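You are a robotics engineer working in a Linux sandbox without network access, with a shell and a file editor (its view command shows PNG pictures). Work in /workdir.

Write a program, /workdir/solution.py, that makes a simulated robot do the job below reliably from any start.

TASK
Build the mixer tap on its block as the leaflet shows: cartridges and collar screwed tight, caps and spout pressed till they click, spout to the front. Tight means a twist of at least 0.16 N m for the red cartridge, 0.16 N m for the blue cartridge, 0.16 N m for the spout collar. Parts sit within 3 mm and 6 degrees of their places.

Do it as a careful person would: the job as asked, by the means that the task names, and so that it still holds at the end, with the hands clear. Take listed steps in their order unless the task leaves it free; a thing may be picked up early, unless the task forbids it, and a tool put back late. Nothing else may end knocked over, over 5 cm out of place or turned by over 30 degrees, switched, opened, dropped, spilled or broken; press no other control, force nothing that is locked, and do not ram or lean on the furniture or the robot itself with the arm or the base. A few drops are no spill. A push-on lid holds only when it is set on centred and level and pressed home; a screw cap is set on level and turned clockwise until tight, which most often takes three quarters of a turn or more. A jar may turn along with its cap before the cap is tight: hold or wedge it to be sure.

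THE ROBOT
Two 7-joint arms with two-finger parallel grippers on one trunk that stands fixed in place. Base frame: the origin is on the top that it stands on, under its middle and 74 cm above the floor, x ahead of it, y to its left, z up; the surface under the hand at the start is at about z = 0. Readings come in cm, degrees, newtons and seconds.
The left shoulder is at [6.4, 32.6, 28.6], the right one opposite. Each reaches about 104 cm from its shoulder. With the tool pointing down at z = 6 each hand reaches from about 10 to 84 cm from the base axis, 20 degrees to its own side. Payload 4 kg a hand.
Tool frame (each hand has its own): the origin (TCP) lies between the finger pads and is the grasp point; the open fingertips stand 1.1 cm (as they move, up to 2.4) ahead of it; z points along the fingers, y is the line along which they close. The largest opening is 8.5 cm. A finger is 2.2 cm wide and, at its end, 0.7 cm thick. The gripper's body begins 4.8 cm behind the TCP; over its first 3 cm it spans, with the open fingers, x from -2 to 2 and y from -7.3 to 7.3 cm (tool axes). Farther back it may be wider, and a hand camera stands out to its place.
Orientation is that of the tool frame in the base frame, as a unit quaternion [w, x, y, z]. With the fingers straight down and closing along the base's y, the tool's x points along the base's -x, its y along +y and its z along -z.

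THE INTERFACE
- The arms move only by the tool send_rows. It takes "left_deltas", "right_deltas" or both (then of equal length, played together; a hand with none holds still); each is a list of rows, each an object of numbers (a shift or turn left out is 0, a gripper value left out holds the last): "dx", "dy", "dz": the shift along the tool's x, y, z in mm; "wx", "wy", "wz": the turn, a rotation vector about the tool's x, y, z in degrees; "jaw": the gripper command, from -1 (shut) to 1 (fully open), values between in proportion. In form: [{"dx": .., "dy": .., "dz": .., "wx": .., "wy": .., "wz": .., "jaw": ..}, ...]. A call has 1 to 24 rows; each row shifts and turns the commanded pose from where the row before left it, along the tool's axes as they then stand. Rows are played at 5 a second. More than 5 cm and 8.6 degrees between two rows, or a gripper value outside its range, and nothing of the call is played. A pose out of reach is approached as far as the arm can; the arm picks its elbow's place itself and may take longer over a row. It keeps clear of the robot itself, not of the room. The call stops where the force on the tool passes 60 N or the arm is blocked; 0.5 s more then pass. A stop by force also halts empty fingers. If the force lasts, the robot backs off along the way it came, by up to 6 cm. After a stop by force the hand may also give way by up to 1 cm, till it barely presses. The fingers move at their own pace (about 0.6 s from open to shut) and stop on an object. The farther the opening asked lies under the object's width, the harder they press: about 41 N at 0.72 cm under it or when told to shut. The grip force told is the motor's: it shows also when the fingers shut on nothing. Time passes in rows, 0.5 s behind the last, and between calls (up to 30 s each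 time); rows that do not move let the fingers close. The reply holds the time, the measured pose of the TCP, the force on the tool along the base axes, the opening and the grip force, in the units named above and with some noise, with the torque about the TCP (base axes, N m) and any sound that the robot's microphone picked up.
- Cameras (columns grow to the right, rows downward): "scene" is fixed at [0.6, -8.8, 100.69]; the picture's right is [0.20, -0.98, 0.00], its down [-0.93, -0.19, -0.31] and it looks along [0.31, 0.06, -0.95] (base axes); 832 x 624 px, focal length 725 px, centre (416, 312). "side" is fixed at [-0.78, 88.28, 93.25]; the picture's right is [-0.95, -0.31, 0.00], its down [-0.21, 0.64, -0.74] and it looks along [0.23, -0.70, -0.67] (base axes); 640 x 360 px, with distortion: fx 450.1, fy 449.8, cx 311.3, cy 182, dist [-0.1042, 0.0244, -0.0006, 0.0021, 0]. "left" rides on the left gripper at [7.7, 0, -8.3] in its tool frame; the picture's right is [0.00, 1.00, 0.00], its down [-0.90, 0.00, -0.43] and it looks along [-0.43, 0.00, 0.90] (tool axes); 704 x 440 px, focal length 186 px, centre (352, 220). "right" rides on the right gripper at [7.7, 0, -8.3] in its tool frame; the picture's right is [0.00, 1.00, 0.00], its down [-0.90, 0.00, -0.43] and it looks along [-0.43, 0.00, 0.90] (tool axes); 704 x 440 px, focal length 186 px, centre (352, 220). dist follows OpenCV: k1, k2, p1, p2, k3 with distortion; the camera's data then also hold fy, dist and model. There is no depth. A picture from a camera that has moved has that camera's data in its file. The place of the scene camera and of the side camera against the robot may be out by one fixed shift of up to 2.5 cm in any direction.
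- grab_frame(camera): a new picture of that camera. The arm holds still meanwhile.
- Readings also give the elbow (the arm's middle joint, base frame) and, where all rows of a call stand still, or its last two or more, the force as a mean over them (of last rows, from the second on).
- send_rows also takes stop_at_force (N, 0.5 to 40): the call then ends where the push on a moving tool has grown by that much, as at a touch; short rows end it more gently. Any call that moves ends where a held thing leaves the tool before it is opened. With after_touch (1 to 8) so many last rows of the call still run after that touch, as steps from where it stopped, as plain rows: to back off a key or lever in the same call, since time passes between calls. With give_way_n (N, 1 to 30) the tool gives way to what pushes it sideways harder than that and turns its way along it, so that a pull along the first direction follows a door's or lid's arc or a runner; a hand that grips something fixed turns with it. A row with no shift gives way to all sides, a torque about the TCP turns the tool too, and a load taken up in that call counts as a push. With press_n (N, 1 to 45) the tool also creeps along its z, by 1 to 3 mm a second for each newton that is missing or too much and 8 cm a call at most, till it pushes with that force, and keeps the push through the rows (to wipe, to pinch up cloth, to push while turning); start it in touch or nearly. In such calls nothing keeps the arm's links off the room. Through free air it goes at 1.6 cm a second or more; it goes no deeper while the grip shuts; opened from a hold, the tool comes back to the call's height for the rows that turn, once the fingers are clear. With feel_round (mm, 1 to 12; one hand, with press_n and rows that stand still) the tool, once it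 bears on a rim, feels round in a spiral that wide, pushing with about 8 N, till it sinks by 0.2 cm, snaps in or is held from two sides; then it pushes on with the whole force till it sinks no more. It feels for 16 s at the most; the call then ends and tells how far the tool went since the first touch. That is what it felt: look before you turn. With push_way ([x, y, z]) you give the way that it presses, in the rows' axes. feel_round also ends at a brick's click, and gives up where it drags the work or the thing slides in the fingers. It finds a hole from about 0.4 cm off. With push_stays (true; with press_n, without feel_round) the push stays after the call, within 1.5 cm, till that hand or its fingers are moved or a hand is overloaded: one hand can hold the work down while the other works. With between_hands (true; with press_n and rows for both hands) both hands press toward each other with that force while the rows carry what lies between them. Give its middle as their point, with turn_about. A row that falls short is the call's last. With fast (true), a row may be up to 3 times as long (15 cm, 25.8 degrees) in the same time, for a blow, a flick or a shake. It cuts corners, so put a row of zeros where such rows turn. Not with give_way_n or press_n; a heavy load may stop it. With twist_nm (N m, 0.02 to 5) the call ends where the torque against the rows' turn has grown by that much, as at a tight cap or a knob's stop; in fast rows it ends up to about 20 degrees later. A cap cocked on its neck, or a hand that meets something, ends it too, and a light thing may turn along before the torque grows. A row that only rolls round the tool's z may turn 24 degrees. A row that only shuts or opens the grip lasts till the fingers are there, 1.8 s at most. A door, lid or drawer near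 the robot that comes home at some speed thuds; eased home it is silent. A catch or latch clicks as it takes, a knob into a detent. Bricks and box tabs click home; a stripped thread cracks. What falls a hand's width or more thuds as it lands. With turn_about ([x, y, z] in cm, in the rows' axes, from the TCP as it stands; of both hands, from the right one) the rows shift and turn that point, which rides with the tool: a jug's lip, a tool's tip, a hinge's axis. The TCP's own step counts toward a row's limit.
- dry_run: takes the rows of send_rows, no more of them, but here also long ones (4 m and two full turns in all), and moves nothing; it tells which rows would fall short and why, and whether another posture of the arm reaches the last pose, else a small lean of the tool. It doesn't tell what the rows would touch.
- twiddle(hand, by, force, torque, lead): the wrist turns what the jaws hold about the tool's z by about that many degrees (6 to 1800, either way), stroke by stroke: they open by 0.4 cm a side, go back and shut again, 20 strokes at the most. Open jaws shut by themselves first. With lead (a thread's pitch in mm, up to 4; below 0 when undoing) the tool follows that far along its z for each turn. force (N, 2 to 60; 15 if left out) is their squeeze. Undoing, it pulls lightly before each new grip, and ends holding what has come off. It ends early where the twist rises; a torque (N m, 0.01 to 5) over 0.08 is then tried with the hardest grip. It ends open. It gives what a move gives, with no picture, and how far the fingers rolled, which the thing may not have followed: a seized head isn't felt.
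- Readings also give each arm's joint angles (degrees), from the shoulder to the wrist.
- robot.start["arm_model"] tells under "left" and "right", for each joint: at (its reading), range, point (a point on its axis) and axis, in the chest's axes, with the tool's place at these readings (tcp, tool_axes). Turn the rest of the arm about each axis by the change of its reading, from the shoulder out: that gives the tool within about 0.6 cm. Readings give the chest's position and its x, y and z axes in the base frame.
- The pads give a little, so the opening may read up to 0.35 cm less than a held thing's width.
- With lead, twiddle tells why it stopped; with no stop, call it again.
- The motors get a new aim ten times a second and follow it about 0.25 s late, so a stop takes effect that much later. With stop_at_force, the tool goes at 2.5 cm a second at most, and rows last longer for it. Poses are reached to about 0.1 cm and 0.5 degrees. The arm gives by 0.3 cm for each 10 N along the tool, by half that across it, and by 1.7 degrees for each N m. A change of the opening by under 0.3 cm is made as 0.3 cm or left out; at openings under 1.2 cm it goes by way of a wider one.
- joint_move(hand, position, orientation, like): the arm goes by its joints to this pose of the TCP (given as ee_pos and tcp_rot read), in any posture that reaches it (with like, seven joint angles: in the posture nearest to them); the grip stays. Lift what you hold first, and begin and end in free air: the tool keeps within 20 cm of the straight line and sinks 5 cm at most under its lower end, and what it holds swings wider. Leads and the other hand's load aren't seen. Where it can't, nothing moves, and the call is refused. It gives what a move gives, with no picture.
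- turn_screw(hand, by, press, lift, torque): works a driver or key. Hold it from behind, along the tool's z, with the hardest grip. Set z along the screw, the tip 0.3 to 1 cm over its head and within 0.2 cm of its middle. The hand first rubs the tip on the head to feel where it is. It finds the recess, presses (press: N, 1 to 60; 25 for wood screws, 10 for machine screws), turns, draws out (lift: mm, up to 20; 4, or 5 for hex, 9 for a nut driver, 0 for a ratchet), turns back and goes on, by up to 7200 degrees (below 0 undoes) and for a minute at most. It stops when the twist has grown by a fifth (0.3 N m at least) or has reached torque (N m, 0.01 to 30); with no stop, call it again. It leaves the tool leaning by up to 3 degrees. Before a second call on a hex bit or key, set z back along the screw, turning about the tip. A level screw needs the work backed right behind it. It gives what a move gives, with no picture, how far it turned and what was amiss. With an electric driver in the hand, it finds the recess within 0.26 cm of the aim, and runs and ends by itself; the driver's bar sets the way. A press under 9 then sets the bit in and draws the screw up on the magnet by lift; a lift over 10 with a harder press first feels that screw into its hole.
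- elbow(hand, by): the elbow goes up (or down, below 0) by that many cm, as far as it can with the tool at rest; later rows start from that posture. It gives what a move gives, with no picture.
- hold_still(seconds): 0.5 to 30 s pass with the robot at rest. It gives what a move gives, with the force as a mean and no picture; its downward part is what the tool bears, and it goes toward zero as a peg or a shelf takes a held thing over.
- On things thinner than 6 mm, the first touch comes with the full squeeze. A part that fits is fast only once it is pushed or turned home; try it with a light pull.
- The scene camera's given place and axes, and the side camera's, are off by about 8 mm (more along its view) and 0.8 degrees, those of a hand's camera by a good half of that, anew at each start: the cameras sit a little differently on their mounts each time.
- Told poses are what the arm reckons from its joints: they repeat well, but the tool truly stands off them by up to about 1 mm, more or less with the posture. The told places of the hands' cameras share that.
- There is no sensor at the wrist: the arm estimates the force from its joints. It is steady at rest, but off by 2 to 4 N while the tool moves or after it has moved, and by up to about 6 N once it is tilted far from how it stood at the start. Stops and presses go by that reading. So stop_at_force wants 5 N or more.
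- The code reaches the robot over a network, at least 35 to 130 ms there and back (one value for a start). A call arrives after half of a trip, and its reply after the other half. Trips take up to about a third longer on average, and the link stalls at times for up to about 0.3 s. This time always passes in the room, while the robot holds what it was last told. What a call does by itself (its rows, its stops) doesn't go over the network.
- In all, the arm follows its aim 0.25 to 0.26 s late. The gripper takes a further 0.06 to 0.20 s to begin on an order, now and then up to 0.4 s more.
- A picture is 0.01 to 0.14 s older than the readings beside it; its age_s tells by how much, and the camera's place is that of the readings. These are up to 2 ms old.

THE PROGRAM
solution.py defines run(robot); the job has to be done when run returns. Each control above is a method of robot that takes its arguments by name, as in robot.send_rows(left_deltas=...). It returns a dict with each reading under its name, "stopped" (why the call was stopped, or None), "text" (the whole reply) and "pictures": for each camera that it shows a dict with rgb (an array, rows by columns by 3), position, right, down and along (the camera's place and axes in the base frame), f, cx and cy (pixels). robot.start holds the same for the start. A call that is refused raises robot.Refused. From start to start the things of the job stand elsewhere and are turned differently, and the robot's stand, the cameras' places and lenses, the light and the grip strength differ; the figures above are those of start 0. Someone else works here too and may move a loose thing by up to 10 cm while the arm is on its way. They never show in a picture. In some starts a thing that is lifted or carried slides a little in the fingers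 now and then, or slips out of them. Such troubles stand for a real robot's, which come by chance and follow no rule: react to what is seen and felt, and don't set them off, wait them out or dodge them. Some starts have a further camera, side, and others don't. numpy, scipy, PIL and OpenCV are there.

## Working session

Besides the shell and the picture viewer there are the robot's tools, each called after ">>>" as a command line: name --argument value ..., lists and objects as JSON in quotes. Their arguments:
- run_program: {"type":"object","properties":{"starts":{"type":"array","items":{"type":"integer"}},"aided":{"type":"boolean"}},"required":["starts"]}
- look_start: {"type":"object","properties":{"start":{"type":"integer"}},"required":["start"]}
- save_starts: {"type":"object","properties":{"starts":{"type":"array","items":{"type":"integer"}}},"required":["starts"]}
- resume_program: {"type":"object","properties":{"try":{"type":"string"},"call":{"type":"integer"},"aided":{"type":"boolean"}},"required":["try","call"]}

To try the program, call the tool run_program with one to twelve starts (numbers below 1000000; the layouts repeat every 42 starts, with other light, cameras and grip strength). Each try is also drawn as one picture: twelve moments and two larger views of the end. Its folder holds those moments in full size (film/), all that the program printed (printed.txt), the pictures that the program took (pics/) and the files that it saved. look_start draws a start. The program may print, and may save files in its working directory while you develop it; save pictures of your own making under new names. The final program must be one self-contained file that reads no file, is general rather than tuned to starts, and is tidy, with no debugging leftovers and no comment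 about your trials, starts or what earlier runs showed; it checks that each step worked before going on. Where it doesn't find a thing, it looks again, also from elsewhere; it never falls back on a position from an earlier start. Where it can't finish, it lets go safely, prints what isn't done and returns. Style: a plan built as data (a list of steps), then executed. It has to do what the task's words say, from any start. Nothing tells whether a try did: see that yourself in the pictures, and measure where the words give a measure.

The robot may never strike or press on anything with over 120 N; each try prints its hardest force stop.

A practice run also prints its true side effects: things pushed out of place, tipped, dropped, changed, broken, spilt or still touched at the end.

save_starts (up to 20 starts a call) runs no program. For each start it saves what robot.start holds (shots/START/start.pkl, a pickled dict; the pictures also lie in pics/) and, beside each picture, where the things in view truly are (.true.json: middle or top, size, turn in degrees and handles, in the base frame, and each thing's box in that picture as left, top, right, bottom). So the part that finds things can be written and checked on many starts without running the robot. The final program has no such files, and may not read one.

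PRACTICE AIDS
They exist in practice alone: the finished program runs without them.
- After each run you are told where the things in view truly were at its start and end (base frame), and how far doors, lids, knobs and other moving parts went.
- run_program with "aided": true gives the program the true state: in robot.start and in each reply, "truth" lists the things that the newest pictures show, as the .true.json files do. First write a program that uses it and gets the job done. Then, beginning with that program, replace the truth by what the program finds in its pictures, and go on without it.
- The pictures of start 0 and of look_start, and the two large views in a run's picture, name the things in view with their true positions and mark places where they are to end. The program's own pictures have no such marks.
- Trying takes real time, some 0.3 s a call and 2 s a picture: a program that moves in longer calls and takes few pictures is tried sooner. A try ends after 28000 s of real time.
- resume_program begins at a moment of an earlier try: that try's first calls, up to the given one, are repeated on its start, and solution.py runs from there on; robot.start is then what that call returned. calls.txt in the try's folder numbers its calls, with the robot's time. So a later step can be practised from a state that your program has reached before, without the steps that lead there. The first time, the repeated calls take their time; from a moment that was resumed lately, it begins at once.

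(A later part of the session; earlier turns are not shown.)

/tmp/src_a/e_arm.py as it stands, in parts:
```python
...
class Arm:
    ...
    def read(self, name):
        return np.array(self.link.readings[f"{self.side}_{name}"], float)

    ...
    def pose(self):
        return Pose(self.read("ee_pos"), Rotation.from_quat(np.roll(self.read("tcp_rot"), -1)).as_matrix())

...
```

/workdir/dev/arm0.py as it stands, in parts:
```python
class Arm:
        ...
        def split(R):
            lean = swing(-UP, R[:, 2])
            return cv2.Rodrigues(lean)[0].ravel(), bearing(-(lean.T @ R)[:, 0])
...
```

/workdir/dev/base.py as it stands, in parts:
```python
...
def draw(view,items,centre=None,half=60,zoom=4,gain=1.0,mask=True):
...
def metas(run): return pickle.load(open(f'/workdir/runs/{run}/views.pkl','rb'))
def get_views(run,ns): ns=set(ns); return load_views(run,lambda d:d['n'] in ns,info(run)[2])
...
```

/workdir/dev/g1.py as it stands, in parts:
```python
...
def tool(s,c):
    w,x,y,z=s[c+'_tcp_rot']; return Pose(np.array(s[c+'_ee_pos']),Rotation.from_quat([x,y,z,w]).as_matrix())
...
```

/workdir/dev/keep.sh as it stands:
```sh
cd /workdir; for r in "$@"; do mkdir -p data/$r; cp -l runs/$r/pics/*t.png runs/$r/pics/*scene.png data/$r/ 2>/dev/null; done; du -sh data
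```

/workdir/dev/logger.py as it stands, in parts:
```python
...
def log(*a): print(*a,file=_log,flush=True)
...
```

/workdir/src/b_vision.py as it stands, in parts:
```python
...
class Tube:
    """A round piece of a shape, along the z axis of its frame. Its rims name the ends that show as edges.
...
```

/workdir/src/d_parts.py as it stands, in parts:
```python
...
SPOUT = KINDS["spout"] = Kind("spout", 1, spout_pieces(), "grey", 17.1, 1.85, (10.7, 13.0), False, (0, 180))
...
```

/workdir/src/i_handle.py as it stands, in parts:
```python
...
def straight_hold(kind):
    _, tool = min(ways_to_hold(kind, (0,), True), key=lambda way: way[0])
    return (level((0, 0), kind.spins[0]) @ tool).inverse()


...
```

```bash
cd /workdir; sh dev/keep.sh 041_start26 041_start27 041_start29 041_start30 041_start31 041_start32; for r in 31 32; do echo == $r; sed -n '/^STEP spout spout/,$p' runs/041_start$r/log.txt | grep -v " pic" | sed -n '/^spout/,$p' | cut -c1-210 | head -48; done
```

```text
3.8G	data
== 31
spout [ 48.15 -47.62   1.  ] 0.0 -180.2 1.57
take spout right [ 48.15 -47.62   9.55] tilt 0 tool 0 hold [ 0.    0.   13.14] cost 0.2 | true None
924 r send_  t 1717.4 [41.93, -38.65, 19.21] F [-1.1, 1.1, -2.7] Tz 0.03 o 1.21 0 
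925 r joint  t 1719.0 [48.15, -47.63, 22.27] F [-0.6, 2.6, -0.8] Tz 0.09 o 1.17 0 q [-19  23   0  93   0  64  24] 
926 r send_  t 1719.9 [48.14, -47.62, 22.28] F [-0.3, 2.1, 0.3] Tz 0.11 o 3.16 0 
  sighted [-0.28 -0.1 ] 0.47
928 r send_ {'stop_at_force': 7} t 1725.4 [48.17, -47.6, 14.16] F [-2.1, -0.2, 1.0] Tz 0.13 o 3.16 0 
929 r send_  t 1726.6 [48.18, -47.6, 14.16] F [-1.8, -0.2, 0.9] Tz 0.11 o 1.79 24 
930 r send_  t 1729.1 [48.18, -47.57, 22.44] F [1.2, 0.0, -1.4] Tz 0.03 o 1.79 24 
931 r send_  t 1730.2 [48.12, -47.57, 28.36] F [-0.9, -0.7, -1.4] Tz -0.03 o 1.79 24 
932 r joint  t 1739.5 [21.66, -15.01, 28.38] F [1.2, 0.2, -1.6] Tz 0.1 o 1.79 24 q [  44   -8   -4  118    0   70 -146] 
933 r send_  t 1740.6 [21.66, -15.04, 23.43] F [-1.6, 0.0, -0.4] Tz 0.14 o 1.79 24 
935 r send_ {'stop_at_force': 14} t 1742.3 [21.66, -15.05, 20.88] F [0.5, -0.1, 1.5] Tz 0.09 o 1.79 24 
  lined up; spins 1
936 r send_ {'stop_at_force': 14} t 1743.1 [21.67, -15.04, 20.92] F [0.5, 0.0, 1.6] Tz 0.1 o 1.79 25 
937 r send_ {'stop_at_force': 7} t 1744.9 [21.68, -15.01, 20.36] F [-0.4, 0.8, 0.8] Tz 0.03 o 1.79 25 stopped in row 6 (right hand): the force on the tool changed by as much as was asked; the commanded pose now
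938 r send_ {'stop_at_force': 7} t 1746.2 [21.65, -15.0, 20.36] F [-0.3, 0.6, -0.3] Tz 0.02 o 1.79 24 stopped in row 3 (right hand): the force on the tool changed by as much as was asked; the commanded pose now
939 r send_  t 1746.9 [21.67, -15.0, 20.97] F [-2.5, -1.7, 0.4] Tz 0.05 o 1.79 24 
940 r send_ {'stop_at_force': 14} t 1747.7 [21.69, -14.8, 20.99] F [1.1, 0.7, -1.9] Tz 0.07 o 1.79 24 
941 r send_ {'stop_at_force': 7} t 1749.4 [21.7, -14.78, 20.33] F [1.1, -1.3, 1.8] Tz 0.11 o 1.79 24 stopped in row 5 (right hand): the force on the tool changed by as much as was asked; the commanded pose now 
942 r send_ {'stop_at_force': 7} t 1750.8 [21.71, -14.7, 20.32] F [-1.1, 0.1, 1.9] Tz 0.02 o 1.79 25 stopped in row 3 (right hand): the force on the tool changed by as much as was asked; the commanded pose now 
943 r send_  t 1751.6 [21.74, -14.85, 20.97] F [-0.4, 1.3, -1.6] Tz -0.02 o 1.79 24 
944 r send_ {'stop_at_force': 14} t 1752.6 [21.56, -15.4, 20.94] F [1.2, 1.6, 0.3] Tz -0.03 o 1.79 24 
945 r send_  t 1753.3 [21.57, -15.38, 20.94] F [1.2, 1.5, 0.3] Tz -0.03 o 1.79 24 
946 r send_ {'stop_at_force': 7} t 1755.1 [21.57, -15.32, 20.41] F [0.8, 0.8, 2.0] Tz 0.01 o 1.79 24 stopped in row 6 (right hand): the force on the tool changed by as much as was asked; the commanded pose now 
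947 r send_ {'stop_at_force': 7} t 1756.3 [21.61, -15.43, 20.41] F [-0.3, 0.5, -0.1] Tz -0.03 o 1.79 24 stopped in row 3 (right hand): the force on the tool changed by as much as was asked; the commanded pose n
948 r send_  t 1757.1 [21.56, -15.39, 20.94] F [-0.7, 0.3, -1.8] Tz -0.05 o 1.79 23 
949 r send_ {'stop_at_force': 14} t 1758.0 [21.66, -14.43, 20.94] F [0.6, -0.5, -1.0] Tz 0.06 o 1.79 24 
950 r send_  t 1758.8 [21.76, -14.46, 20.92] F [-0.2, 1.0, -0.8] Tz 0.05 o 1.79 24 
951 r send_ {'stop_at_force': 7} t 1760.8 [21.8, -14.38, 20.27] F [0.8, 1.4, 1.3] Tz 0.04 o 1.79 24 stopped in row 6 (right hand): the force on the tool changed by as much as was asked; the commanded pose now l
952 r send_ {'stop_at_force': 7} t 1762.1 [21.75, -14.47, 20.29] F [2.5, 0.4, 0.5] Tz 0.05 o 1.79 24 stopped in row 3 (right hand): the force on the tool changed by as much as was asked; the commanded pose now 
953 r send_  t 1762.8 [21.72, -14.5, 20.96] F [-1.0, 0.9, -0.7] Tz 0.04 o 1.79 24 
954 r send_ {'stop_at_force': 14} t 1764.0 [21.56, -15.67, 20.99] F [2.4, 2.6, -0.8] Tz 0.07 o 1.79 24 
955 r send_ {'stop_at_force': 7} t 1765.7 [21.57, -15.59, 20.4] F [-1.1, 1.3, 2.5] Tz 0.1 o 1.79 24 stopped in row 6 (right hand): the force on the tool changed by as much as was asked; the commanded pose now l
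956 r send_ {'stop_at_force': 7} t 1766.9 [21.57, -15.65, 20.42] F [0.2, 0.7, 2.7] Tz 0.11 o 1.79 24 stopped in row 3 (right hand): the force on the tool changed by as much as was asked; the commanded pose now 
957 r send_  t 1767.7 [21.56, -15.73, 20.99] F [-0.5, 1.4, -1.8] Tz -0.02 o 1.79 24 
958 r send_ {'stop_at_force': 14} t 1768.8 [21.8, -14.17, 20.89] F [0.5, 0.2, -2.2] Tz 0.13 o 1.79 24 
959 r send_ {'stop_at_force': 7} t 1770.7 [21.82, -14.09, 20.21] F [-0.2, 2.7, 1.8] Tz 0.11 o 1.79 24 stopped in row 6 (right hand): the force on the tool changed by as much as was asked; the commanded pose now
960 r send_ {'stop_at_force': 7} t 1771.7 [21.77, -14.14, 20.22] F [-0.4, 2.8, 7.1] Tz 0.1 o 1.79 25 
961 r send_  t 1772.4 [21.69, -14.29, 20.95] F [0.5, -1.1, -2.2] Tz 0.03 o 1.79 24 
962 r send_ {'stop_at_force': 14} t 1773.8 [21.52, -16.0, 20.97] F [0.0, 0.8, -0.7] Tz 0.04 o 1.79 24 
963 r send_  t 1774.6 [21.51, -15.98, 20.96] F [0.1, 0.8, -0.6] Tz 0.04 o 1.79 24 
964 r send_ {'stop_at_force': 7} t 1776.5 [21.47, -15.93, 20.38] F [0.3, 0.9, -0.3] Tz 0.06 o 1.79 24 stopped in row 6 (right hand): the force on the tool changed by as much as was asked; the commanded pose now
965 r send_ {'stop_at_force': 7} t 1777.8 [21.53, -16.05, 20.37] F [-1.5, 1.2, 1.1] Tz 0.13 o 1.79 24 stopped in row 3 (right hand): the force on the tool changed by as much as was asked; the commanded pose now
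966 r send_  t 1778.6 [21.45, -16.04, 20.99] F [0.7, 0.4, -0.8] Tz 0.07 o 1.79 24 
967 r send_ {'stop_at_force': 14} t 1780.3 [21.7, -13.84, 20.94] F [-0.7, -0.9, -1.6] Tz 0.08 o 1.79 24 
968 r send_  t 1781.2 [21.71, -13.85, 20.96] F [-0.7, -0.9, -1.7] Tz 0.08 o 1.79 24 
969 r send_  t 1781.9 [21.81, -13.89, 20.93] F [0.0, 1.1, 0.9] Tz 0.09 o 1.79 24 
== 32
spout [ 45.74 -48.89   1.  ] 0.0 179.8 1.38
take spout right [ 45.74 -48.89   9.55] tilt 0 tool 0 hold [ 0.    0.   13.14] cost 0.2 | true None
822 r send_  t 1557.4 [40.39, -37.39, 19.22] F [1.4, 1.0, 1.0] Tz -0.15 o 1.47 0 
823 r joint  t 1559.7 [45.77, -48.93, 22.31] F [1.2, 2.7, 0.7] Tz -0.15 o 1.47 0 q [-23  21  -1  97   0  63  19] 
824 r send_  t 1560.7 [45.77, -48.92, 22.3] F [1.1, 2.6, 0.8] Tz -0.17 o 3.19 0 
  sighted [-0.21 -0.03] 0.46
826 r send_ {'stop_at_force': 7} t 1566.1 [45.72, -48.9, 14.21] F [2.0, 0.9, 0.3] Tz -0.11 o 3.17 0 
827 r send_  t 1567.7 [45.72, -48.9, 14.21] F [1.7, 0.9, 0.7] Tz -0.15 o 1.8 38 
828 r send_  t 1570.0 [45.77, -48.88, 22.37] F [2.3, 0.2, -1.0] Tz -0.2 o 1.8 38 
829 r send_  t 1570.8 [45.71, -48.87, 23.85] F [1.4, 0.8, -0.4] Tz -0.27 o 1.8 38 
830 r joint  t 1575.5 [27.32, -14.39, 23.82] F [2.8, 1.2, -1.6] Tz -0.14 o 1.8 38 q [ 30   2 -11 118   0  60  97] 
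831 r send_  t 1576.3 [27.27, -14.38, 23.49] F [1.1, 1.7, -0.8] Tz -0.16 o 1.8 38 
833 r send_ {'stop_at_force': 14} t 1578.0 [27.22, -14.44, 21.02] F [1.6, 1.5, -1.3] Tz -0.22 o 1.8 37 
834 r send_  t 1578.7 [27.36, -14.44, 20.99] F [1.4, 1.4, -1.8] Tz -0.18 o 1.8 38 
835 r send_  t 1579.5 [27.35, -14.44, 20.99] F [1.1, 1.4, -1.9] Tz -0.2 o 1.8 37 
836 r send_  t 1580.2 [27.25, -14.31, 21.04] F [1.7, 1.7, -1.9] Tz -0.14 o 1.8 38 
837 r send_  t 1581.0 [27.26, -14.44, 20.99] F [1.5, 1.9, -1.7] Tz -0.19 o 1.8 38 
  lined up; spins 1
838 r send_ {'stop_at_force': 14} t 1581.7 [27.25, -14.43, 20.99] F [1.5, 1.9, -1.8] Tz -0.21 o 1.8 37 
839 r send_  t 1582.5 [27.25, -14.43, 20.99] F [1.5, 1.9, -2.0] Tz -0.18 o 1.8 38 
840 r send_  t 1583.2 [27.36, -14.33, 20.95] F [1.4, 1.5, -2.0] Tz -0.15 o 1.8 37 
841 r send_  t 1584.0 [27.33, -14.44, 21.03] F [1.3, 1.9, -2.3] Tz -0.21 o 1.8 38 
842 r send_  t 1584.8 [27.33, -14.43, 21.02] F [1.4, 1.9, -2.2] Tz -0.23 o 1.8 38 
843 r send_ {'stop_at_force': 7} t 1586.7 [27.37, -14.47, 20.15] F [1.6, -0.8, 1.4] Tz -0.11 o 1.8 38 stopped in row 6 (right hand): the force on the tool changed by as much as was asked; the commanded pose now
844 r send_ {'stop_at_force': 7} t 1587.7 [27.24, -14.3, 20.13] F [2.1, -1.5, 6.9] Tz -0.12 o 1.8 38 
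845 r send_  t 1588.4 [27.15, -14.31, 21.03] F [0.5, 1.1, -1.0] Tz -0.16 o 1.8 38 
846 r send_ {'stop_at_force': 14} t 1589.2 [27.44, -14.48, 20.97] F [-0.1, 1.4, -1.6] Tz -0.12 o 1.8 38 
847 r send_  t 1590.0 [27.41, -14.59, 21.02] F [0.2, 1.4, -1.9] Tz -0.27 o 1.8 38 
848 r send_  t 1590.7 [27.54, -14.57, 20.98] F [0.2, 1.1, -1.5] Tz -0.24 o 1.8 38 
849 r send_  t 1591.5 [27.53, -14.57, 20.98] F [0.2, 1.3, -1.3] Tz -0.25 o 1.8 38 
850 r send_ {'stop_at_force': 7} t 1593.2 [27.47, -14.64, 19.91] F [0.3, 1.3, -0.9] Tz -0.13 o 1.8 38 
851 r send_ {'stop_at_force': 10} t 1594.4 [27.3, -14.44, 19.95] F [1.6, -0.8, -0.8] Tz -0.2 o 1.8 38 
852 r send_ {'stop_at_force': 7} t 1595.8 [27.35, -14.47, 19.55] F [2.2, -0.4, 0.8] Tz -0.09 o 1.8 38 stopped in row 4 (right hand): the force on the tool changed by as much as was asked; the commanded pose now
853 r send_ {'stop_at_force': 7} t 1597.0 [27.33, -14.44, 19.54] F [1.4, -0.1, -0.1] Tz -0.13 o 1.8 38 stopped in row 3 (right hand): the force on the tool changed by as much as was asked; the commanded pose no
854 r send_ {'press_n': 8, 'push_way': [0.007738424082822916, 0.00347060228036752, 0.9999640352095299], 'feel_round': 3} t 1600.0 [27.31, -14.33, 18.91] F [1.7, 0.8, -1.5] Tz -0.11 o 1.8 38 stopped in row 2 (ri
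855 r send_ {'stop_at_force': 7} t 1601.3 [27.32, -14.34, 18.8] F [0.8, 0.7, -3.5] Tz -0.12 o 1.8 38 stopped in row 4 (right hand): the force on the tool changed by as much as was asked; the commanded pose now 
856 r send_ {'stop_at_force': 7} t 1602.6 [27.33, -14.33, 18.79] F [0.5, 0.1, -0.9] Tz -0.1 o 1.8 38 stopped in row 3 (right hand): the force on the tool changed by as much as was asked; the commanded pose now 
857 r send_ {'press_n': 8, 'push_way': [0.011736455590411695, 0.008377470004058774, 0.9998960313985176], 'feel_round': 6} t 1619.8 [27.65, -14.68, 18.23] F [-0.9, 5.1, 3.4] Tz -0.25 o 1.8 38  the right tool wen
858 r send_ {'stop_at_force': 7} t 1620.9 [27.64, -14.71, 18.23] F [0.2, 3.5, -1.2] Tz -0.32 o 1.8 38 stopped in row 3 (right hand): the force on the tool changed by as much as was asked; the commanded pose now
859 r send_ {'stop_at_force': 7} t 1622.2 [27.67, -14.72, 18.24] F [0.6, 4.1, 0.6] Tz -0.2 o 1.8 38 stopped in row 3 (right hand): the force on the tool changed by as much as was asked; the commanded pose now l
  lowered to 5.03 asked 4.0
860 r send_ {'press_n': 8, 'push_way': [0.009150358205488611, 0.007240195901760792, 0.9999319229367643]} t 1623.9 [27.68, -14.71, 18.24] F [-0.3, 5.0, 7.2] Tz -0.22 o 1.8 38 
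861 r send_ {'press_n': 18, 'push_way': [0.009857049752772858, 0.009112214792782711, 0.9999098989967754]} t 1625.7 [27.72, -14.69, 18.21] F [-1.0, 4.0, 16.2] Tz -0.21 o 1.8 37 
862 r send_ {'press_n': 28, 'push_way': [0.01243569169655791, 0.010277315324171915, 0.9998698567122403]} t 1627.4 [27.81, -14.67, 18.12] F [-1.0, 1.9, 26.0] Tz -0.19 o 1.8 37 
863 r send_ {'press_n': 37, 'push_way': [0.018757751912764138, 0.010028560073757667, 0.999773761771145]} t 1629.2 [27.86, -14.73, 17.02] F [-0.5, -0.3, 27.8] Tz -0.18 o 1.8 38 
864 r send_ {'press_n': 45, 'push_way': [0.020629413331037617, 0.00932167589958377, 0.9997437339958877]} t 1630.9 [27.79, -14.76, 15.3] F [-1.2, -0.6, 30.9] Tz 0.05 o 1.8 38 
865 r send_ {'press_n': 45, 'push_way': [0.01734448683807744, 0.00626634361251108, 0.9998299363962122]} t 1632.7 [27.79, -14.72, 14.9] F [-2.8, -3.5, 42.9] Tz -0.1 o 1.8 38 
866 r send_  t 1634.7 [27.79, -14.67, 14.85] F [-3.8, -4.4, 50.8] Tz -0.05 o 1.8 38 
```

```bash
cd /workdir && cat > /tmp/v.py <<'EOF'
exec(open('/workdir/dev/ev.py').read())
ims=[]
for s in (26,29,31,32,27):
    run=f'041_start{s}'; M=metas(run); row=[]
    for tag in ('take spout','over spout'):
        d=[d for d in M if d['tag']==tag][:1]
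        row.append(np.clip(cv2.imread(f"data/{run}/{d[0]['file']}")[60:380,152:552]*1.3,0,255).astype(np.uint8) if d else np.zeros((320,400,3),np.uint8))
    f=sorted(glob.glob(f'runs/{run}/film/*'))[-1]; im=cv2.imread(f'runs/{run}/film.png')[600:1000,50:590]; row.append(cv2.resize(im,(432,320)))
    ims.append(np.vstack([cv2.resize(r,(340,272)) for r in row]))
cv2.imwrite('dev/out/a.png',np.hstack(ims))
EOF
python3 /tmp/v.py | cut -c1-400
```

```text
(no output)
```

View /workdir/dev/out/a.png

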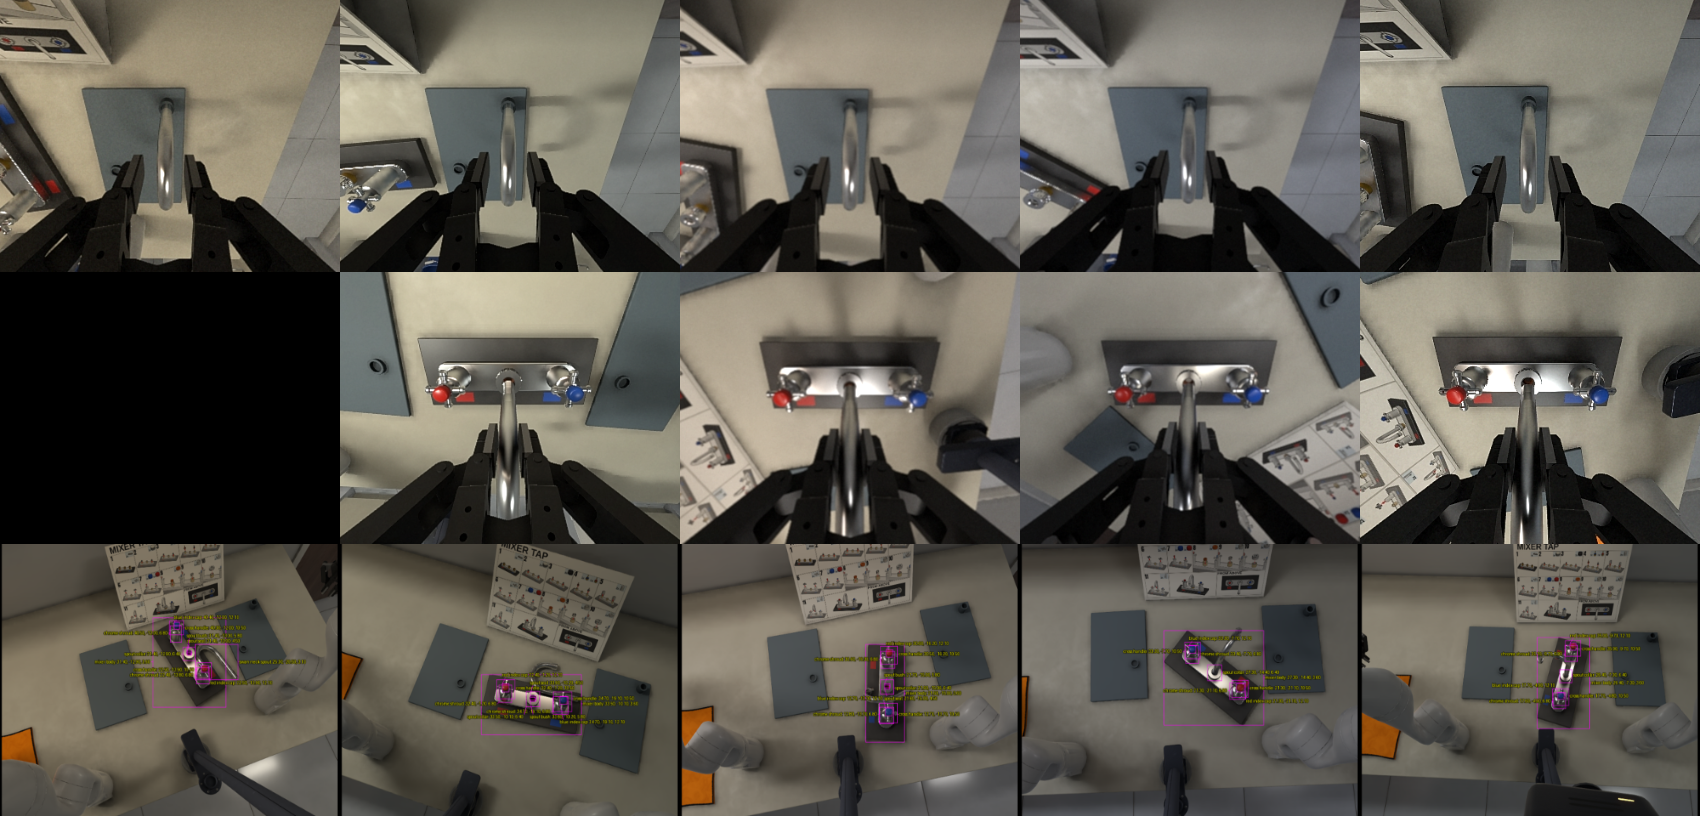

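```bash
cd /workdir && cat > dev/sp.py <<'EOF'
import sys,re,glob
for f in sorted(glob.glob('/workdir/runs/0*/log.txt')):
    run=f.split('/')[-2]
    if not any(run.startswith(a) for a in sys.argv[1:]): continue
    s=open(f).read(); i=s.find('STEP spout spout')
    if i<0: continue
    out=''; last=''
    for l in s[i:].splitlines():
        m=re.match(r'(\d+) [lr] \w+ +(\{.*?\})? ?t \S+ \[(.*?)\] F \[(.*?)\] Tz \S+ o (\S+) (\d+)(.*)',l)
        if l.startswith('take spout'): out+=' TAKE'+re.search(r'tilt (\d+) tool (\d+)',l).expand(r'(\1,\2)')
        elif 'lined up' in l: out+=f' g{g} LINED'
        elif 'lowered' in l: out+=' low'+l.split()[2]
        elif 'TROUBLE' in l: out+=' !!'+l.split(':')[1][10:32]
        elif m:
            z=float(m[3].split(',')[2]); g=m[6]; o=m[2] or ''
            if 'feel_round' in o: out+=f' R{z:.1f}'
            elif 'press_n' in o: out+=f" P{float(m[4].split(',')[2]):.0f}@{z:.1f}"
            elif "force': 7" in o and "force': 7" not in last and 'LINED' in out: out+=f' {z:.1f}'
            if 'click' in m[7]: out+=' CLICK'
            last=o
    print(run[1:].replace('_start','_'),out[:330])
EOF
python3 dev/sp.py 034 035 037 040 041; sed -n '/^STEP spout spout/,$p' runs/041_start26/log.txt | grep -v " pic" | grep -B7 "TROUBLE" | cut -c1-170 | head -20
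```

```text
34_1  TAKE(0,0) g31 LINED 18.3 low5.13 P6@18.3 P15@18.0
34_15  TAKE(0,0) g25 LINED 18.3 low5.16 P7@18.3 P15@18.0
34_45  TAKE(0,8) g32 LINED 18.4 low5.12 P8@18.4 P16@18.3
34_6  TAKE(0,0) g40 LINED 18.3 low5.18 P6@18.3 P15@18.2 P27@18.2 P28@16.5
34_7  TAKE(0,0) g23 LINED 18.3 low5.2 P9@18.3 P16@18.2 P21@17.5 P26@15.9
34_9  TAKE(0,0) g31 LINED 18.3 low5.15 P7@18.3 P17@18.0
35_16  TAKE(0,0) g25 LINED 18.3 low5.18 P6@18.3 P13@17.8
35_22  TAKE(0,0) g26 LINED 18.3 low5.16 P7@18.3 P16@18.0
35_23  TAKE(0,0) g32 LINED 18.3 low5.19 P6@18.3 P17@18.2
35_37  TAKE(0,0) g39 LINED 20.4 R20.3 20.3 R20.2 20.2 !! does not go into its  16.9 R16.8 16.8 R16.7 16.7 !! does not go into its  16.7 R16.6 16.6 R16.5 16.6 !! does not go into its  16.5 R16.4 16.4 R16.4 16.4 !! does not go into its  16.3 R16.3 16.2 R16.1 16.0 !! does not go into its  14.3 low1.07 TAKE(0,0) !! is not where it was s T
35_41  TAKE(0,0) g22 LINED 18.3 low5.18 P6@18.3 P16@18.2 P20@17.3
35_47  TAKE(0,0) g27 LINED 18.6 low5.41 P7@18.5 P17@18.2 P18@17.1
35_56  TAKE(0,0) g30 LINED 18.3 low5.14 P7@18.3 P16@18.1
37_10  TAKE(0,0) g29 LINED 19.8 18.7 low5.37 P7@18.5 P16@18.2 P22@17.4
37_12  TAKE(0,0) g29 LINED 19.8 18.3 low5.14 P7@18.2 P17@18.1
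37_17  TAKE(0,0) g30 LINED 19.9 18.5 low5.13 P7@18.3 P16@18.2 P26@18.0
37_18  TAKE(0,0) g34 LINED 19.9 18.4 low5.18 P7@18.3 P16@18.3 P20@17.7
37_21  TAKE(0,0) g26 LINED 19.9 18.6 low5.31 P7@18.3 P16@18.3 P22@17.7 P24@16.3
37_4  TAKE(0,0) g27 LINED 19.9 18.4 low5.17 P6@18.4 P16@18.4 P19@17.4
37_70  TAKE(0,0) g26 LINED 19.9 19.6 low5.16 P6@18.3 P18@18.3 P28@18.1
40_13  TAKE(0,0) !! 42.19 -22.16  27.27] !! !!no way to take the spo TAKE(90,10) TAKE(0,0) g35 LINED 19.8 18.3 low5.16 P6@18.3 P16@18.1
40_19  TAKE(0,0) !! 42.08 -31.97  23.48] !! TAKE(93,23) !!rs did not shut on the TAKE(92,12) TAKE(0,0) g21 LINED 19.9 18.3 low5.15 P6@18.3 P16@18.1
40_24  TAKE(0,0) !! 50.84 -31.86  27.1 ] !! TAKE(91,21) TAKE(0,0) g28 LINED 19.9 18.4 low5.13 P7@18.3 P16@18.2
40_25  TAKE(0,0) !! 45.94 -32.31  27.42] !! !! is not to be seen
41_26  TAKE(0,0) !! has slipped TAKE(87,17) TAKE(0,0) !! has slipped !! is not to be seen
41_27  TAKE(0,0) g42 LINED 19.9 18.3 low5.16 P7@18.2 P16@18.0
41_29  TAKE(0,0) g25 LINED 20.3 20.4 20.3 20.6 20.3 20.8 20.3 20.8 20.5 20.3 20.3 20.3 20.5 20.3 20.7 20.3 20.8 20.7 20.3 20.3 20.3 20.5 20.3 20.6 20.3 20.7 20.6 !!'s stem does not find  19.1 19.1 16.1 19.1 19.1 19.1 19.1 17.9 16.0 19.0 18.9 15.8 15.6 14.3 !!no way to take the spo TAKE(90,20) 4.0 !! has slipped TAKE(90,20) 4.0 12.3 11
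41_30  TAKE(0,0) g27 LINED 19.8 18.3 low5.16 P7@18.3 P16@18.2 P21@17.4
41_31  TAKE(0,0) g24 LINED 20.4 20.3 20.4 20.3 20.4 20.2 20.4 20.1 19.9 17.1 low3.99 P1@16.1 P3@13.9 P23@12.9 P21@11.4 P37@9.7 P43@9.7 !! has not clicked
41_32  TAKE(0,0) g38 LINED 20.1 19.9 19.6 R18.9 18.8 R18.2 18.2 low5.03 P7@18.2 P16@18.2 P26@18.1 P28@17.0 P31@15.3 P43@14.9 !! has not clicked
979 r send_  t 1927.9 [40.0, -46.96, 22.35] F [-0.9, 1.2, -1.9] Tz 0.06 o 3.19 0 
  sighted [-0.12  0.  ] 0.43
981 r send_ {'stop_at_force': 7} t 1933.4 [39.98, -46.96, 14.18] F [0.1, -0.5, 0.3] Tz -0.11 o 3.19 0 
982 r send_  t 1935.1 [39.97, -46.95, 14.16] F [-0.5, -0.4, 0.3] Tz -0.12 o 1.81 40 
983 r send_  t 1937.5 [39.97, -46.95, 22.39] F [-0.3, 0.9, -2.1] Tz 0.0 o 1.81 40 
984 r send_  t 1938.2 [39.9, -46.93, 23.9] F [-1.6, 0.6, -4.0] Tz 0.05 o 1.81 40 
985 r joint  t 1940.2 [41.13, -33.03, 24.03] F [-0.2, -0.9, -1.0] Tz -0.11 o 1.07 0 q [  0  10   0 108   0  62  32] stopped (right hand): the held thing left the tool hea
TROUBLE in line_up : the spout has slipped
--
1053 r send_  t 2080.8 [39.96, -46.98, 22.36] F [-0.3, 1.6, -0.1] Tz 0.09 o 3.15 0 
  sighted [0.02 0.31] 0.28
1055 r send_ {'stop_at_force': 7} t 2086.3 [39.95, -46.94, 14.13] F [-1.1, -0.4, 0.6] Tz 0.06 o 3.15 0 
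1056 r send_  t 2087.9 [39.95, -46.95, 14.23] F [-2.3, 0.6, 2.3] Tz -0.01 o 1.81 40 
1057 r send_  t 2090.3 [39.92, -46.97, 22.4] F [-1.4, -0.1, -4.0] Tz -0.05 o 1.81 40 
1058 r send_  t 2091.2 [39.93, -46.99, 23.89] F [-1.7, 0.1, -3.7] Tz -0.05 o 1.81 40 
1059 r joint  t 2093.7 [41.02, -42.63, 24.01] F [0.7, -0.1, -1.4] Tz 0.07 o 1.07 0 q [-17  12  -1 106   0  62 -82] stopped (right hand): the held thing left the tool
TROUBLE in line_up : the spout has slipped
--
1118 r joint  t 2209.2 [52.61, -57.38, 17.67] F [-2.3, -0.3, -1.7] Tz 0.01 o 1.47 0 q [ -27   36    1   81   -1   63 -132] 
1120 r joint  t 2213.7 [47.92, -32.8, 17.7] F [-0.3, -1.4, -1.4] Tz -0.01 o 1.47 0 q [  0  23   0 103   0  54 -60] 
```

```bash
cd /workdir && sed -n '/    def finish/,/def swing_to/p;/    def line/,$p' src/e_arm.py; grep -n "def hand_balls" -B1 -A22 src/f_room.py
```

```text
    def finish(self, reply, goal=None):
        self.aim = self.pose if reply["stopped"] or goal is None or norm(goal.p - self.pose.p) > 0.4 else goal
        if self.load and "left the tool" in (reply["stopped"] or ""):
            raise Trouble(f"the {self.load.kind.name} has slipped")
        return reply

    def swing_to(self, goal, angles=None):
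    def line(self, goal, step=4.5):
        spin = cv2.Rodrigues(goal.R @ self.aim.R.T)[0]
        count = int(max(1, np.ceil(norm(goal.p - self.aim.p) / step), np.ceil(np.degrees(norm(spin.ravel())) / 8.2)))
        return [Pose(self.aim.p + (goal.p - self.aim.p) * t, cv2.Rodrigues(spin * t)[0] @ self.aim.R)
                for t in np.arange(1, count + 1) / count]

    def send(self, rows, goal, **options):
        for k in range(0, len(rows), 24):
            reply = self.link.call("send_rows", **{f"{self.side}_deltas": rows[k:k + 24]}, **options)
            if reply["stopped"]:
                break
        return self.finish(reply, goal)

    def glide(self, goal, step=4.5, **options):
        """Goes in a straight line."""
        return self.send(self.rows(self.line(goal, step)), goal, **options)

    def home_in(self, goal, within=0.04):
        """Goes in a straight line, and then makes up for what the readings say is still missing sideways."""
        reply = self.glide(goal, 0.5, stop_at_force=14)
        for _ in range(4):
            miss = at_height(goal.p - self.pose.p, 0)
            if reply["stopped"] or norm(miss) < within:
                break
            reply = self.nudge(0.55 * miss)
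        return reply

    def nudge(self, by, step=4.5, **options):
        return self.glide(self.aim.shifted(by), step, **options)

    def roll(self, by):
        count = 1 + int(abs(by) / 13)
        return self.send([{"wz": by / count}] * count, self.aim @ level((0, 0), by))

    def rise(self, by):
        """Goes straight up. Fingers that come off a thing they have pressed on may stop the first move."""
        goal = Pose(at_height(self.aim.p, self.pose.p[2] + by), self.aim.R)
        if self.glide(goal, 1.5)["stopped"]:
            unhindered(self.glide(goal, 1.5))

    def feel(self, goal, step=0.2):
        """Goes gently in a straight line, and tells whether it met something. A touch counts once it repeats."""
        touched = np.full(3, np.inf)
        while self.glide(goal, step, stop_at_force=7)["stopped"]:
            if norm(self.pose.p - goal.p) > norm(touched - goal.p) - 0.12:
                return True
            touched, step = self.pose.p, min(step, 0.2)
        return False

    def feel_down(self, by, step=0.2):
        return self.feel(Pose(at_height(self.aim.p, self.pose.p[2] - by), self.aim.R), step)

    def press(self, force, rows=6, **options):
        reply = self.send([{}] * rows, None, press_n=min(force, 45), push_way=(-UP @ self.aim.R).tolist(), **options)
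        if not reply["stopped"] and force > 45:
            reply = self.send(self.rows([self.aim.shifted(GIVE * (45 - force) * UP)]) + [{}] * rows, None)
        if not reply["stopped"]:
            self.aim = self.aim.shifted(-GIVE * max(self.read("contact_force")[2], 0) * UP)

    def jaws(self, opening):
        self.link.call("send_rows", **{f"{self.side}_deltas": [{"jaw": float(np.clip(2 * opening / WIDEST - 1, -1, 1))}]})

    def shut_on(self, kind):
        """Fingers that start late get the order twice."""
        for _ in range(2):
            if not self.gripping:
                self.jaws(kind.width - kind.squeeze)

    def look(self):
        picture = self.link.call("grab_frame", camera=self.side)["pictures"][self.side]
        return View(picture, self.pose, self.opening, self.mount)
10-
11:def hand_balls(opening):
12-    """Balls (x, y, z, radius) that make up the hand and the wrist, in the tool's frame. All but the fingers'
13-    balls are a little larger than life."""
14-    half, tip = opening / 2, tip_reach(opening)
15-    balls = list(WRIST)
16-    for side in (-1, 1):
17-        balls += [(x, side * (half + 0.37), tip - 0.37 - 0.7 * k, 0.37) for x in (-0.73, 0, 0.73) for k in range(4)]
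18-        for x in (-1, 1):
19-            balls += [(1.05 * x, side * (half + y), tip - 0.05, 0.05) for y in (0.05, 0.7)]
20-            balls += [(0.6 * x, side * (half + 0.9), tip - z, 0.6) for z in (1.8, 3.0)]
21-            balls += [(x, side * (half + 1.2), tip - 4.7, 1.1), (0.5 * x, side * (half + 2.3), tip - 5.6, 1.3)]
22-        balls += [(0, side * (half / 2 + 3.3), -7, 2.3), (5.6, side * 2.6, -14.5, 2.6)]
23-    return np.array(balls, float)
24-
25-
26-def load_balls(pieces):
27-    return np.array([(*piece.frame(z * UP), piece.radius) for piece in pieces
28-                     for z in np.linspace(piece.low, piece.high, 2 + int((piece.high - piece.low) / 2))])
29-
30-
31-def carried(balls, pose):
32-    return np.column_stack([pose(balls[:, :3]), balls[:, 3]])
33-
```

```bash
cd /workdir && sed -n '/^STEP spout spout/,$p' runs/041_start29/log.txt | grep -v " pic" | sed -n '/^spout/,$p' | sed "s/{'stop_at_force': \([0-9]*\)}/S\1/; s/ stopped in row/ st/" | cut -c1-112 | sed -n '1,36p'; cat > /tmp/v.py <<'EOF'
exec(open('/workdir/dev/ev.py').read())
ims=[]
for run in ('041_start27','041_start30','041_start29','041_start31','041_start32','035_start37','037_start70','037_start10'):
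    d=[d for d in metas(run) if d['tag']=='over spout'][0]; v=get_views(run,[d['n']])[0]; pose=v.tool@straight_hold(SPOUT)
    ims.append(draw(v,[([Tube(.92,0,.01,0,'low')],pose)],pose.p,(24,30),8,1.3,False))
cv2.imwrite('dev/out/a.png',np.vstack([np.hstack(ims[:4]),np.hstack(ims[4:])]))
EOF
python3 /tmp/v.py | cut -c1-400
```

```text
spout [ 50.35 -44.11   1.  ] 0.0 -180.2 1.21
take spout right [ 50.35 -44.11   9.55] tilt 0 tool 0 hold [ 0.    0.   13.14] cost 0.1 | true None
795 r send_  t 1574.8 [43.39, -35.09, 19.22] F [0.0, -0.6, -2.8] Tz -0.1 o 1.15 0 
796 r joint  t 1576.5 [50.36, -44.16, 22.32] F [0.0, 0.3, -1.5] Tz 0.0 o 1.15 0 q [-14  24   1  91  -1  64  16] 
797 r send_  t 1577.5 [50.35, -44.12, 22.35] F [0.3, -0.2, -2.3] Tz -0.1 o 3.15 0 
  sighted [-0.07  0.01] 0.48
799 r send_ S7 t 1583.1 [50.31, -44.11, 14.13] F [-0.1, -1.6, 1.6] Tz -0.06 o 3.15 0 
800 r send_  t 1584.3 [50.31, -44.11, 14.12] F [-0.2, -1.6, 1.3] Tz -0.07 o 1.78 26 
801 r send_  t 1586.8 [50.32, -44.1, 22.42] F [-0.8, 0.4, -4.8] Tz -0.07 o 1.78 26 
802 r joint  t 1590.0 [33.48, -10.08, 23.4] F [0.9, -2.1, -2.0] Tz -0.11 o 1.78 26 q [ 37  12  -3 108   0  61 -3
804 r send_ S14 t 1591.8 [33.48, -10.14, 20.9] F [0.6, -0.6, -1.6] Tz -0.02 o 1.78 26 
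805 r send_  t 1592.7 [33.6, -10.11, 20.9] F [-0.1, -1.1, -1.9] Tz -0.06 o 1.78 26 
806 r send_  t 1593.5 [33.57, -10.14, 20.9] F [0.2, -0.2, -2.1] Tz -0.05 o 1.78 25 
807 r send_  t 1594.3 [33.56, -10.14, 20.89] F [0.4, -0.1, -2.3] Tz -0.05 o 1.78 25 
  lined up; spins 1
808 r send_ S14 t 1595.2 [33.56, -10.14, 20.89] F [0.3, -0.1, -2.3] Tz -0.05 o 1.78 25 
809 r send_  t 1596.0 [33.41, -10.07, 20.95] F [1.0, -0.8, -2.4] Tz -0.11 o 1.78 26 
810 r send_  t 1596.8 [33.43, -10.08, 20.91] F [1.0, -0.6, -2.5] Tz -0.11 o 1.78 26 
811 r send_  t 1597.7 [33.54, -10.15, 20.91] F [-0.4, -0.3, -2.1] Tz -0.09 o 1.78 26 
812 r send_  t 1598.5 [33.53, -10.15, 20.94] F [-0.4, -0.3, -2.2] Tz -0.09 o 1.78 25 
813 r send_ S7 t 1600.4 [33.56, -10.16, 20.28] F [0.5, -1.3, 0.5] Tz 0.06 o 1.78 26 st 6 (right hand): the force
814 r send_ S7 t 1602.0 [33.54, -10.08, 20.28] F [0.1, -2.2, 0.4] Tz 0.08 o 1.78 26 st 3 (right hand): the force
815 r send_  t 1602.8 [33.51, -10.11, 20.89] F [0.6, -1.8, -3.1] Tz 0.04 o 1.78 26 
816 r send_ S14 t 1603.6 [33.17, -10.17, 20.89] F [0.3, -0.6, -3.3] Tz 0.11 o 1.78 26 
817 r send_ S7 t 1605.3 [33.23, -10.17, 20.37] F [-0.2, -0.6, -0.6] Tz -0.02 o 1.78 26 st 5 (right hand): the fo
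818 r send_ S7 t 1606.7 [33.22, -10.16, 20.33] F [0.5, -0.2, -1.1] Tz -0.01 o 1.78 26 st 3 (right hand): the for
819 r send_  t 1607.5 [33.18, -10.17, 20.92] F [-0.7, -0.7, -3.2] Tz 0.05 o 1.78 26 
820 r send_ S14 t 1608.6 [33.74, -10.07, 20.99] F [-1.4, -2.6, -3.8] Tz 0.03 o 1.78 26 
821 r send_  t 1609.4 [33.73, -10.08, 20.99] F [-1.1, -2.5, -4.1] Tz 0.04 o 1.78 26 
822 r send_  t 1610.2 [33.81, -10.06, 20.96] F [-1.7, -2.6, -3.2] Tz 0.05 o 1.78 26 
823 r send_ S7 t 1612.0 [33.82, -10.07, 20.3] F [1.1, -1.7, -0.2] Tz 0.05 o 1.78 26 st 6 (right hand): the force
824 r send_ S7 t 1613.4 [33.85, -10.0, 20.28] F [0.9, -1.3, 0.0] Tz 0.22 o 1.78 26 st 3 (right hand): the force 
825 r send_  t 1614.3 [33.78, -10.04, 20.91] F [-0.1, -0.7, -3.3] Tz 0.07 o 1.78 26 
826 r send_ S14 t 1615.3 [32.86, -10.23, 20.89] F [0.6, 0.5, -2.3] Tz -0.06 o 1.78 26 
827 r send_  t 1616.1 [32.88, -10.24, 20.89] F [0.3, 0.6, -2.2] Tz -0.06 o 1.78 25 
828 r send_  t 1617.0 [32.88, -10.24, 20.89] F [0.3, 0.6, -2.3] Tz -0.06 o 1.78 25 
```

View /workdir/dev/out/a.png

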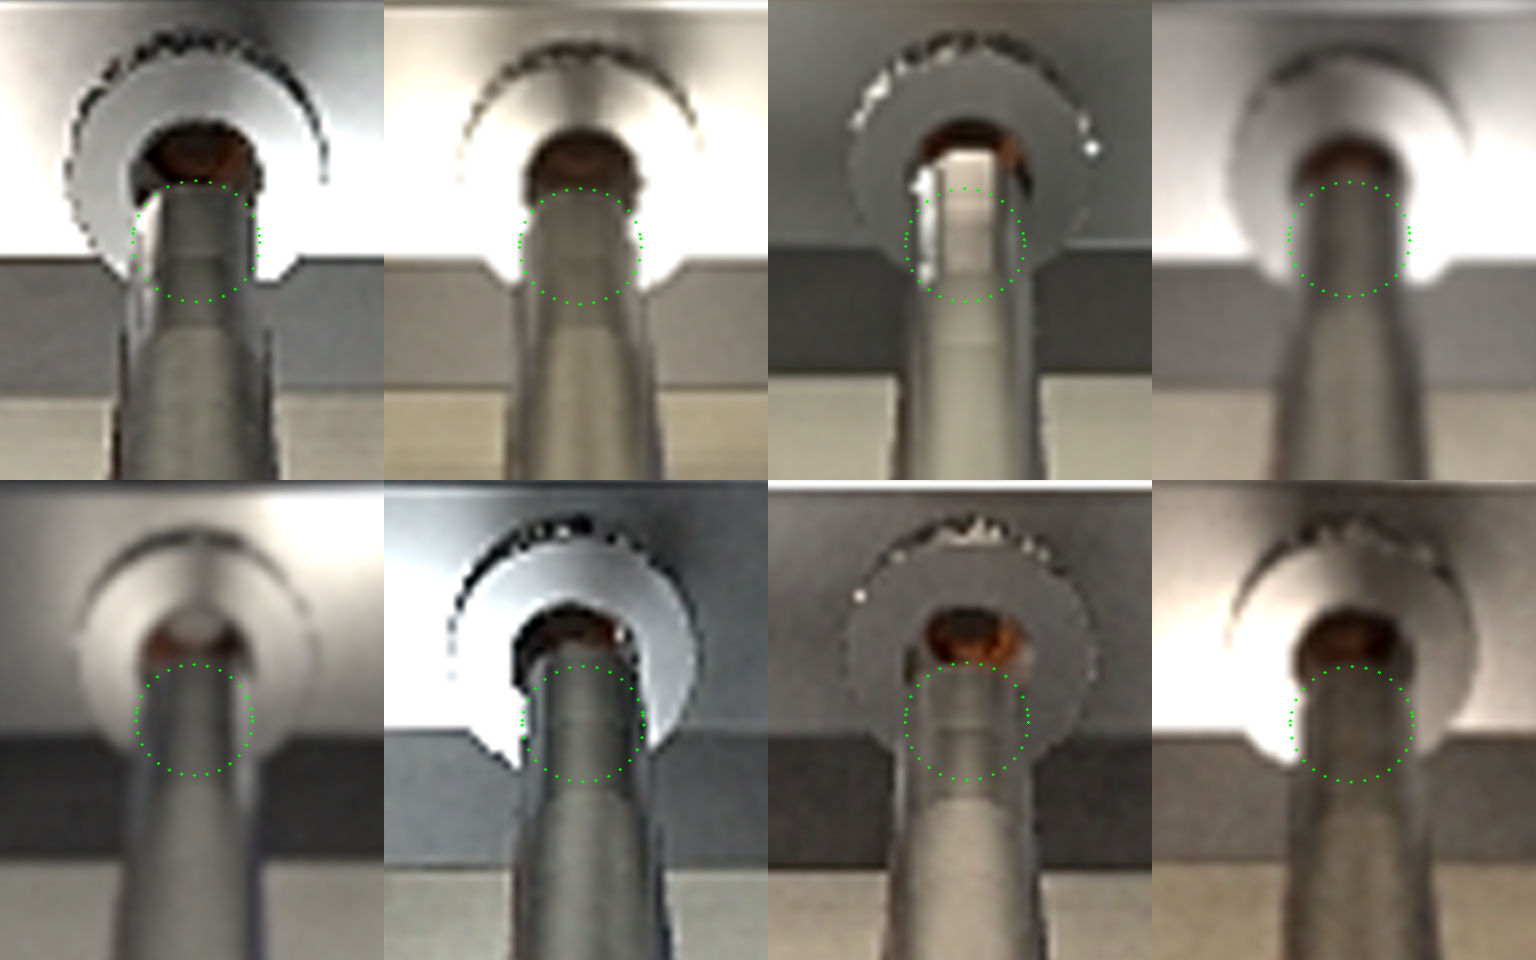

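```bash
cd /workdir && cat dev/exp2.py | cut -c1-260; cat dev/logger.py | cut -c1-220; for r in 26 29 31 32; do grep -B2 -m1 "^STEP spout spout" runs/041_start$r/log.txt | cut -c1-80| head -1; done; grep -n "def fixtures" -A14 src/f_room.py
```

```text
def _run(robot):
    base_calls(939)
    robot.start['arm_model']={'left': {'at': [123.84, -28.47, 96.11, 96.5, 28.67, 81.37, 148.48], 'range': [[-175.0, 175.0], [-126.0, 126.0], [-175.0, 175.0], [2.0, 145.0], [-175.0, 175.0], [-117.0, 117.0], [-175.0, 175.0]], 'point': [[6.0, 33.0, -12.83], [6.4
    b=Bench(robot); b.mats=[Pose(np.array([36.59626658768955, 19.928250036787524, 0.0]),np.array([[0.9998595889958278, 0.016757156474015666, 0.0], [-0.016757156474015666, 0.9998595889958276, 0.0], [0.0, 0.0, 1.0]])),Pose(np.array([34.350816479016395, -40.51174
    b.leaflet=Tube(0.1,0,0.1); b.working=b.arms; a=b.arms[1]
    a.mount=Pose(np.array([-0.31444595085413257, 0.17074481674022343, 0.18009685035540493]),np.array([[0.9999941786722496, -5.289511955446798e-05, 0.0034117185873456584], [6.0026793613234635e-05, 0.9999978135649618, -0.002090277991061724], [-0.0034116005623403
    p=Part(SPOUT,Pose(np.array([44.45,-48.66,1.]),b.mats[1].R@turn(UP,179.8)),held=True); b.parts=[p]; a.load=p; a.hold=straight_hold(SPOUT)
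    b.parts+=[Part(s.kind,s.place(a,0,s.home),fitted=True) for s in PLAN[:-1]]
    s=PLAN[-1]; a.home_in(s.place(a,-90,s.enter+.5)@a.hold.inverse())
    stem_in(a,s.enter); log('IN',foot(a))
    lower_to(a,s.home,s.rests-s.home+.3)
    a.rise(9-foot(a)); TAG[0]='over spout'; a.look()
    set_down(b,a,b.working)
    persist(s,attempt,b,s)

import time, json, pickle, os
np.set_printoptions(precision=2,suppress=True,linewidth=200)
_log=open('log.txt','w')
def log(*a): print(*a,file=_log,flush=True)
_call=Link.call; _n=[0]; VIEWS=[]; TAG=['']; LINK=[None]
def _logged(s,control,**k):
    LINK[0]=s; t=time.time()
    try: r=_call(s,control,**k)
    except Trouble as e:
        _n[0]+=1; log(_n[0],'REFUSED',str(e)[:300],{a:np.round(v,2).tolist() for a,v in k.items() if a in('position','orientation','like')},s.readings[k.get('hand','left')+'_joint angles']); raise
    _n[0]+=1
    h=k.get('hand') or k.get('camera') or ('left' if 'left_deltas' in k else 'right')
    if control=='grab_frame':
        p=r['pictures'][h]; d={a:v for a,v in p.items() if a!='rgb'}; d['cam']=h; d['tag']=TAG[0]; d['n']=_n[0]; d['truth']=r.get('truth')
        d['file']=sorted((f for f in os.listdir('pics') if f.endswith(h+'.png')),key=lambda f:int(f.split('_')[0]))[-1]
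        if h in('left','right'):
            L=s.readings; d['tool']=(np.array(L[h+'_ee_pos']),Rotation.from_quat(np.roll(L[h+'_tcp_rot'],-1)).as_matrix()); d['opening']=L[h+'_opening']
        VIEWS.append(d); pickle.dump(VIEWS,open('views.pkl','wb')); log(_n[0],'pic',TAG[0],d['file'])
    elif control=='dry_run': log(_n[0],'dry',r['text'][:200].replace('\n',' | '))
    else:
        extra=[l for l in r['text'].split('\n') if not l.startswith(('t:','left_','right_','chest','stops so far','hardest press','stopped')) and 'allow a turn' not in l]
        o={a:v for a,v in k.items() if a not in('hand','left_deltas','right_deltas','position','orientation','like')}
        log(_n[0],h[0],control[:5],o or '','t',r['t'],r[h+'_ee_pos'],'F',r[h+'_contact_force'],'Tz',r[h+'_torque'][2],'o',r[h+'_opening'],round(r[h+'_grasp_force']),*(['q',np.round(r[h+'_joint angles']).astype(int)] if c
    return r
Link.call=_logged
def base_calls(n): _n[0]=n
967 pic after spout collar 1029_left.png
784 pic after spout collar 845_left.png
913 pic after spout collar 974_left.png
811 pic after spout collar 871_left.png
110:def fixtures(station, arms):
111-    """The table, the wall and its ledge, the arms' columns and the robot's mast."""
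112-    room = [Slab((200, 200), -10.0, 0.0), Slab((20, 200), 0.0, 200.0, offset(57)), Slab((20, 200), 66.0, 120.0, offset(34))]
113-    columns = [Tube(radius, low, high, frame=offset(*arm.shoulder[:2])) for arm in arms for radius, low, high in ((5, 0, 20), (7.5, 20, 34))]
114-    mast = [Tube(6.0, 0.0, 12.0), Slab((10.5, 3.5), 9.0, 14.0, offset(-1)), rod((0, 0, 12), (-20, 0, 97), 3.0)]
115-    return placed(room, station) + columns + mast
```

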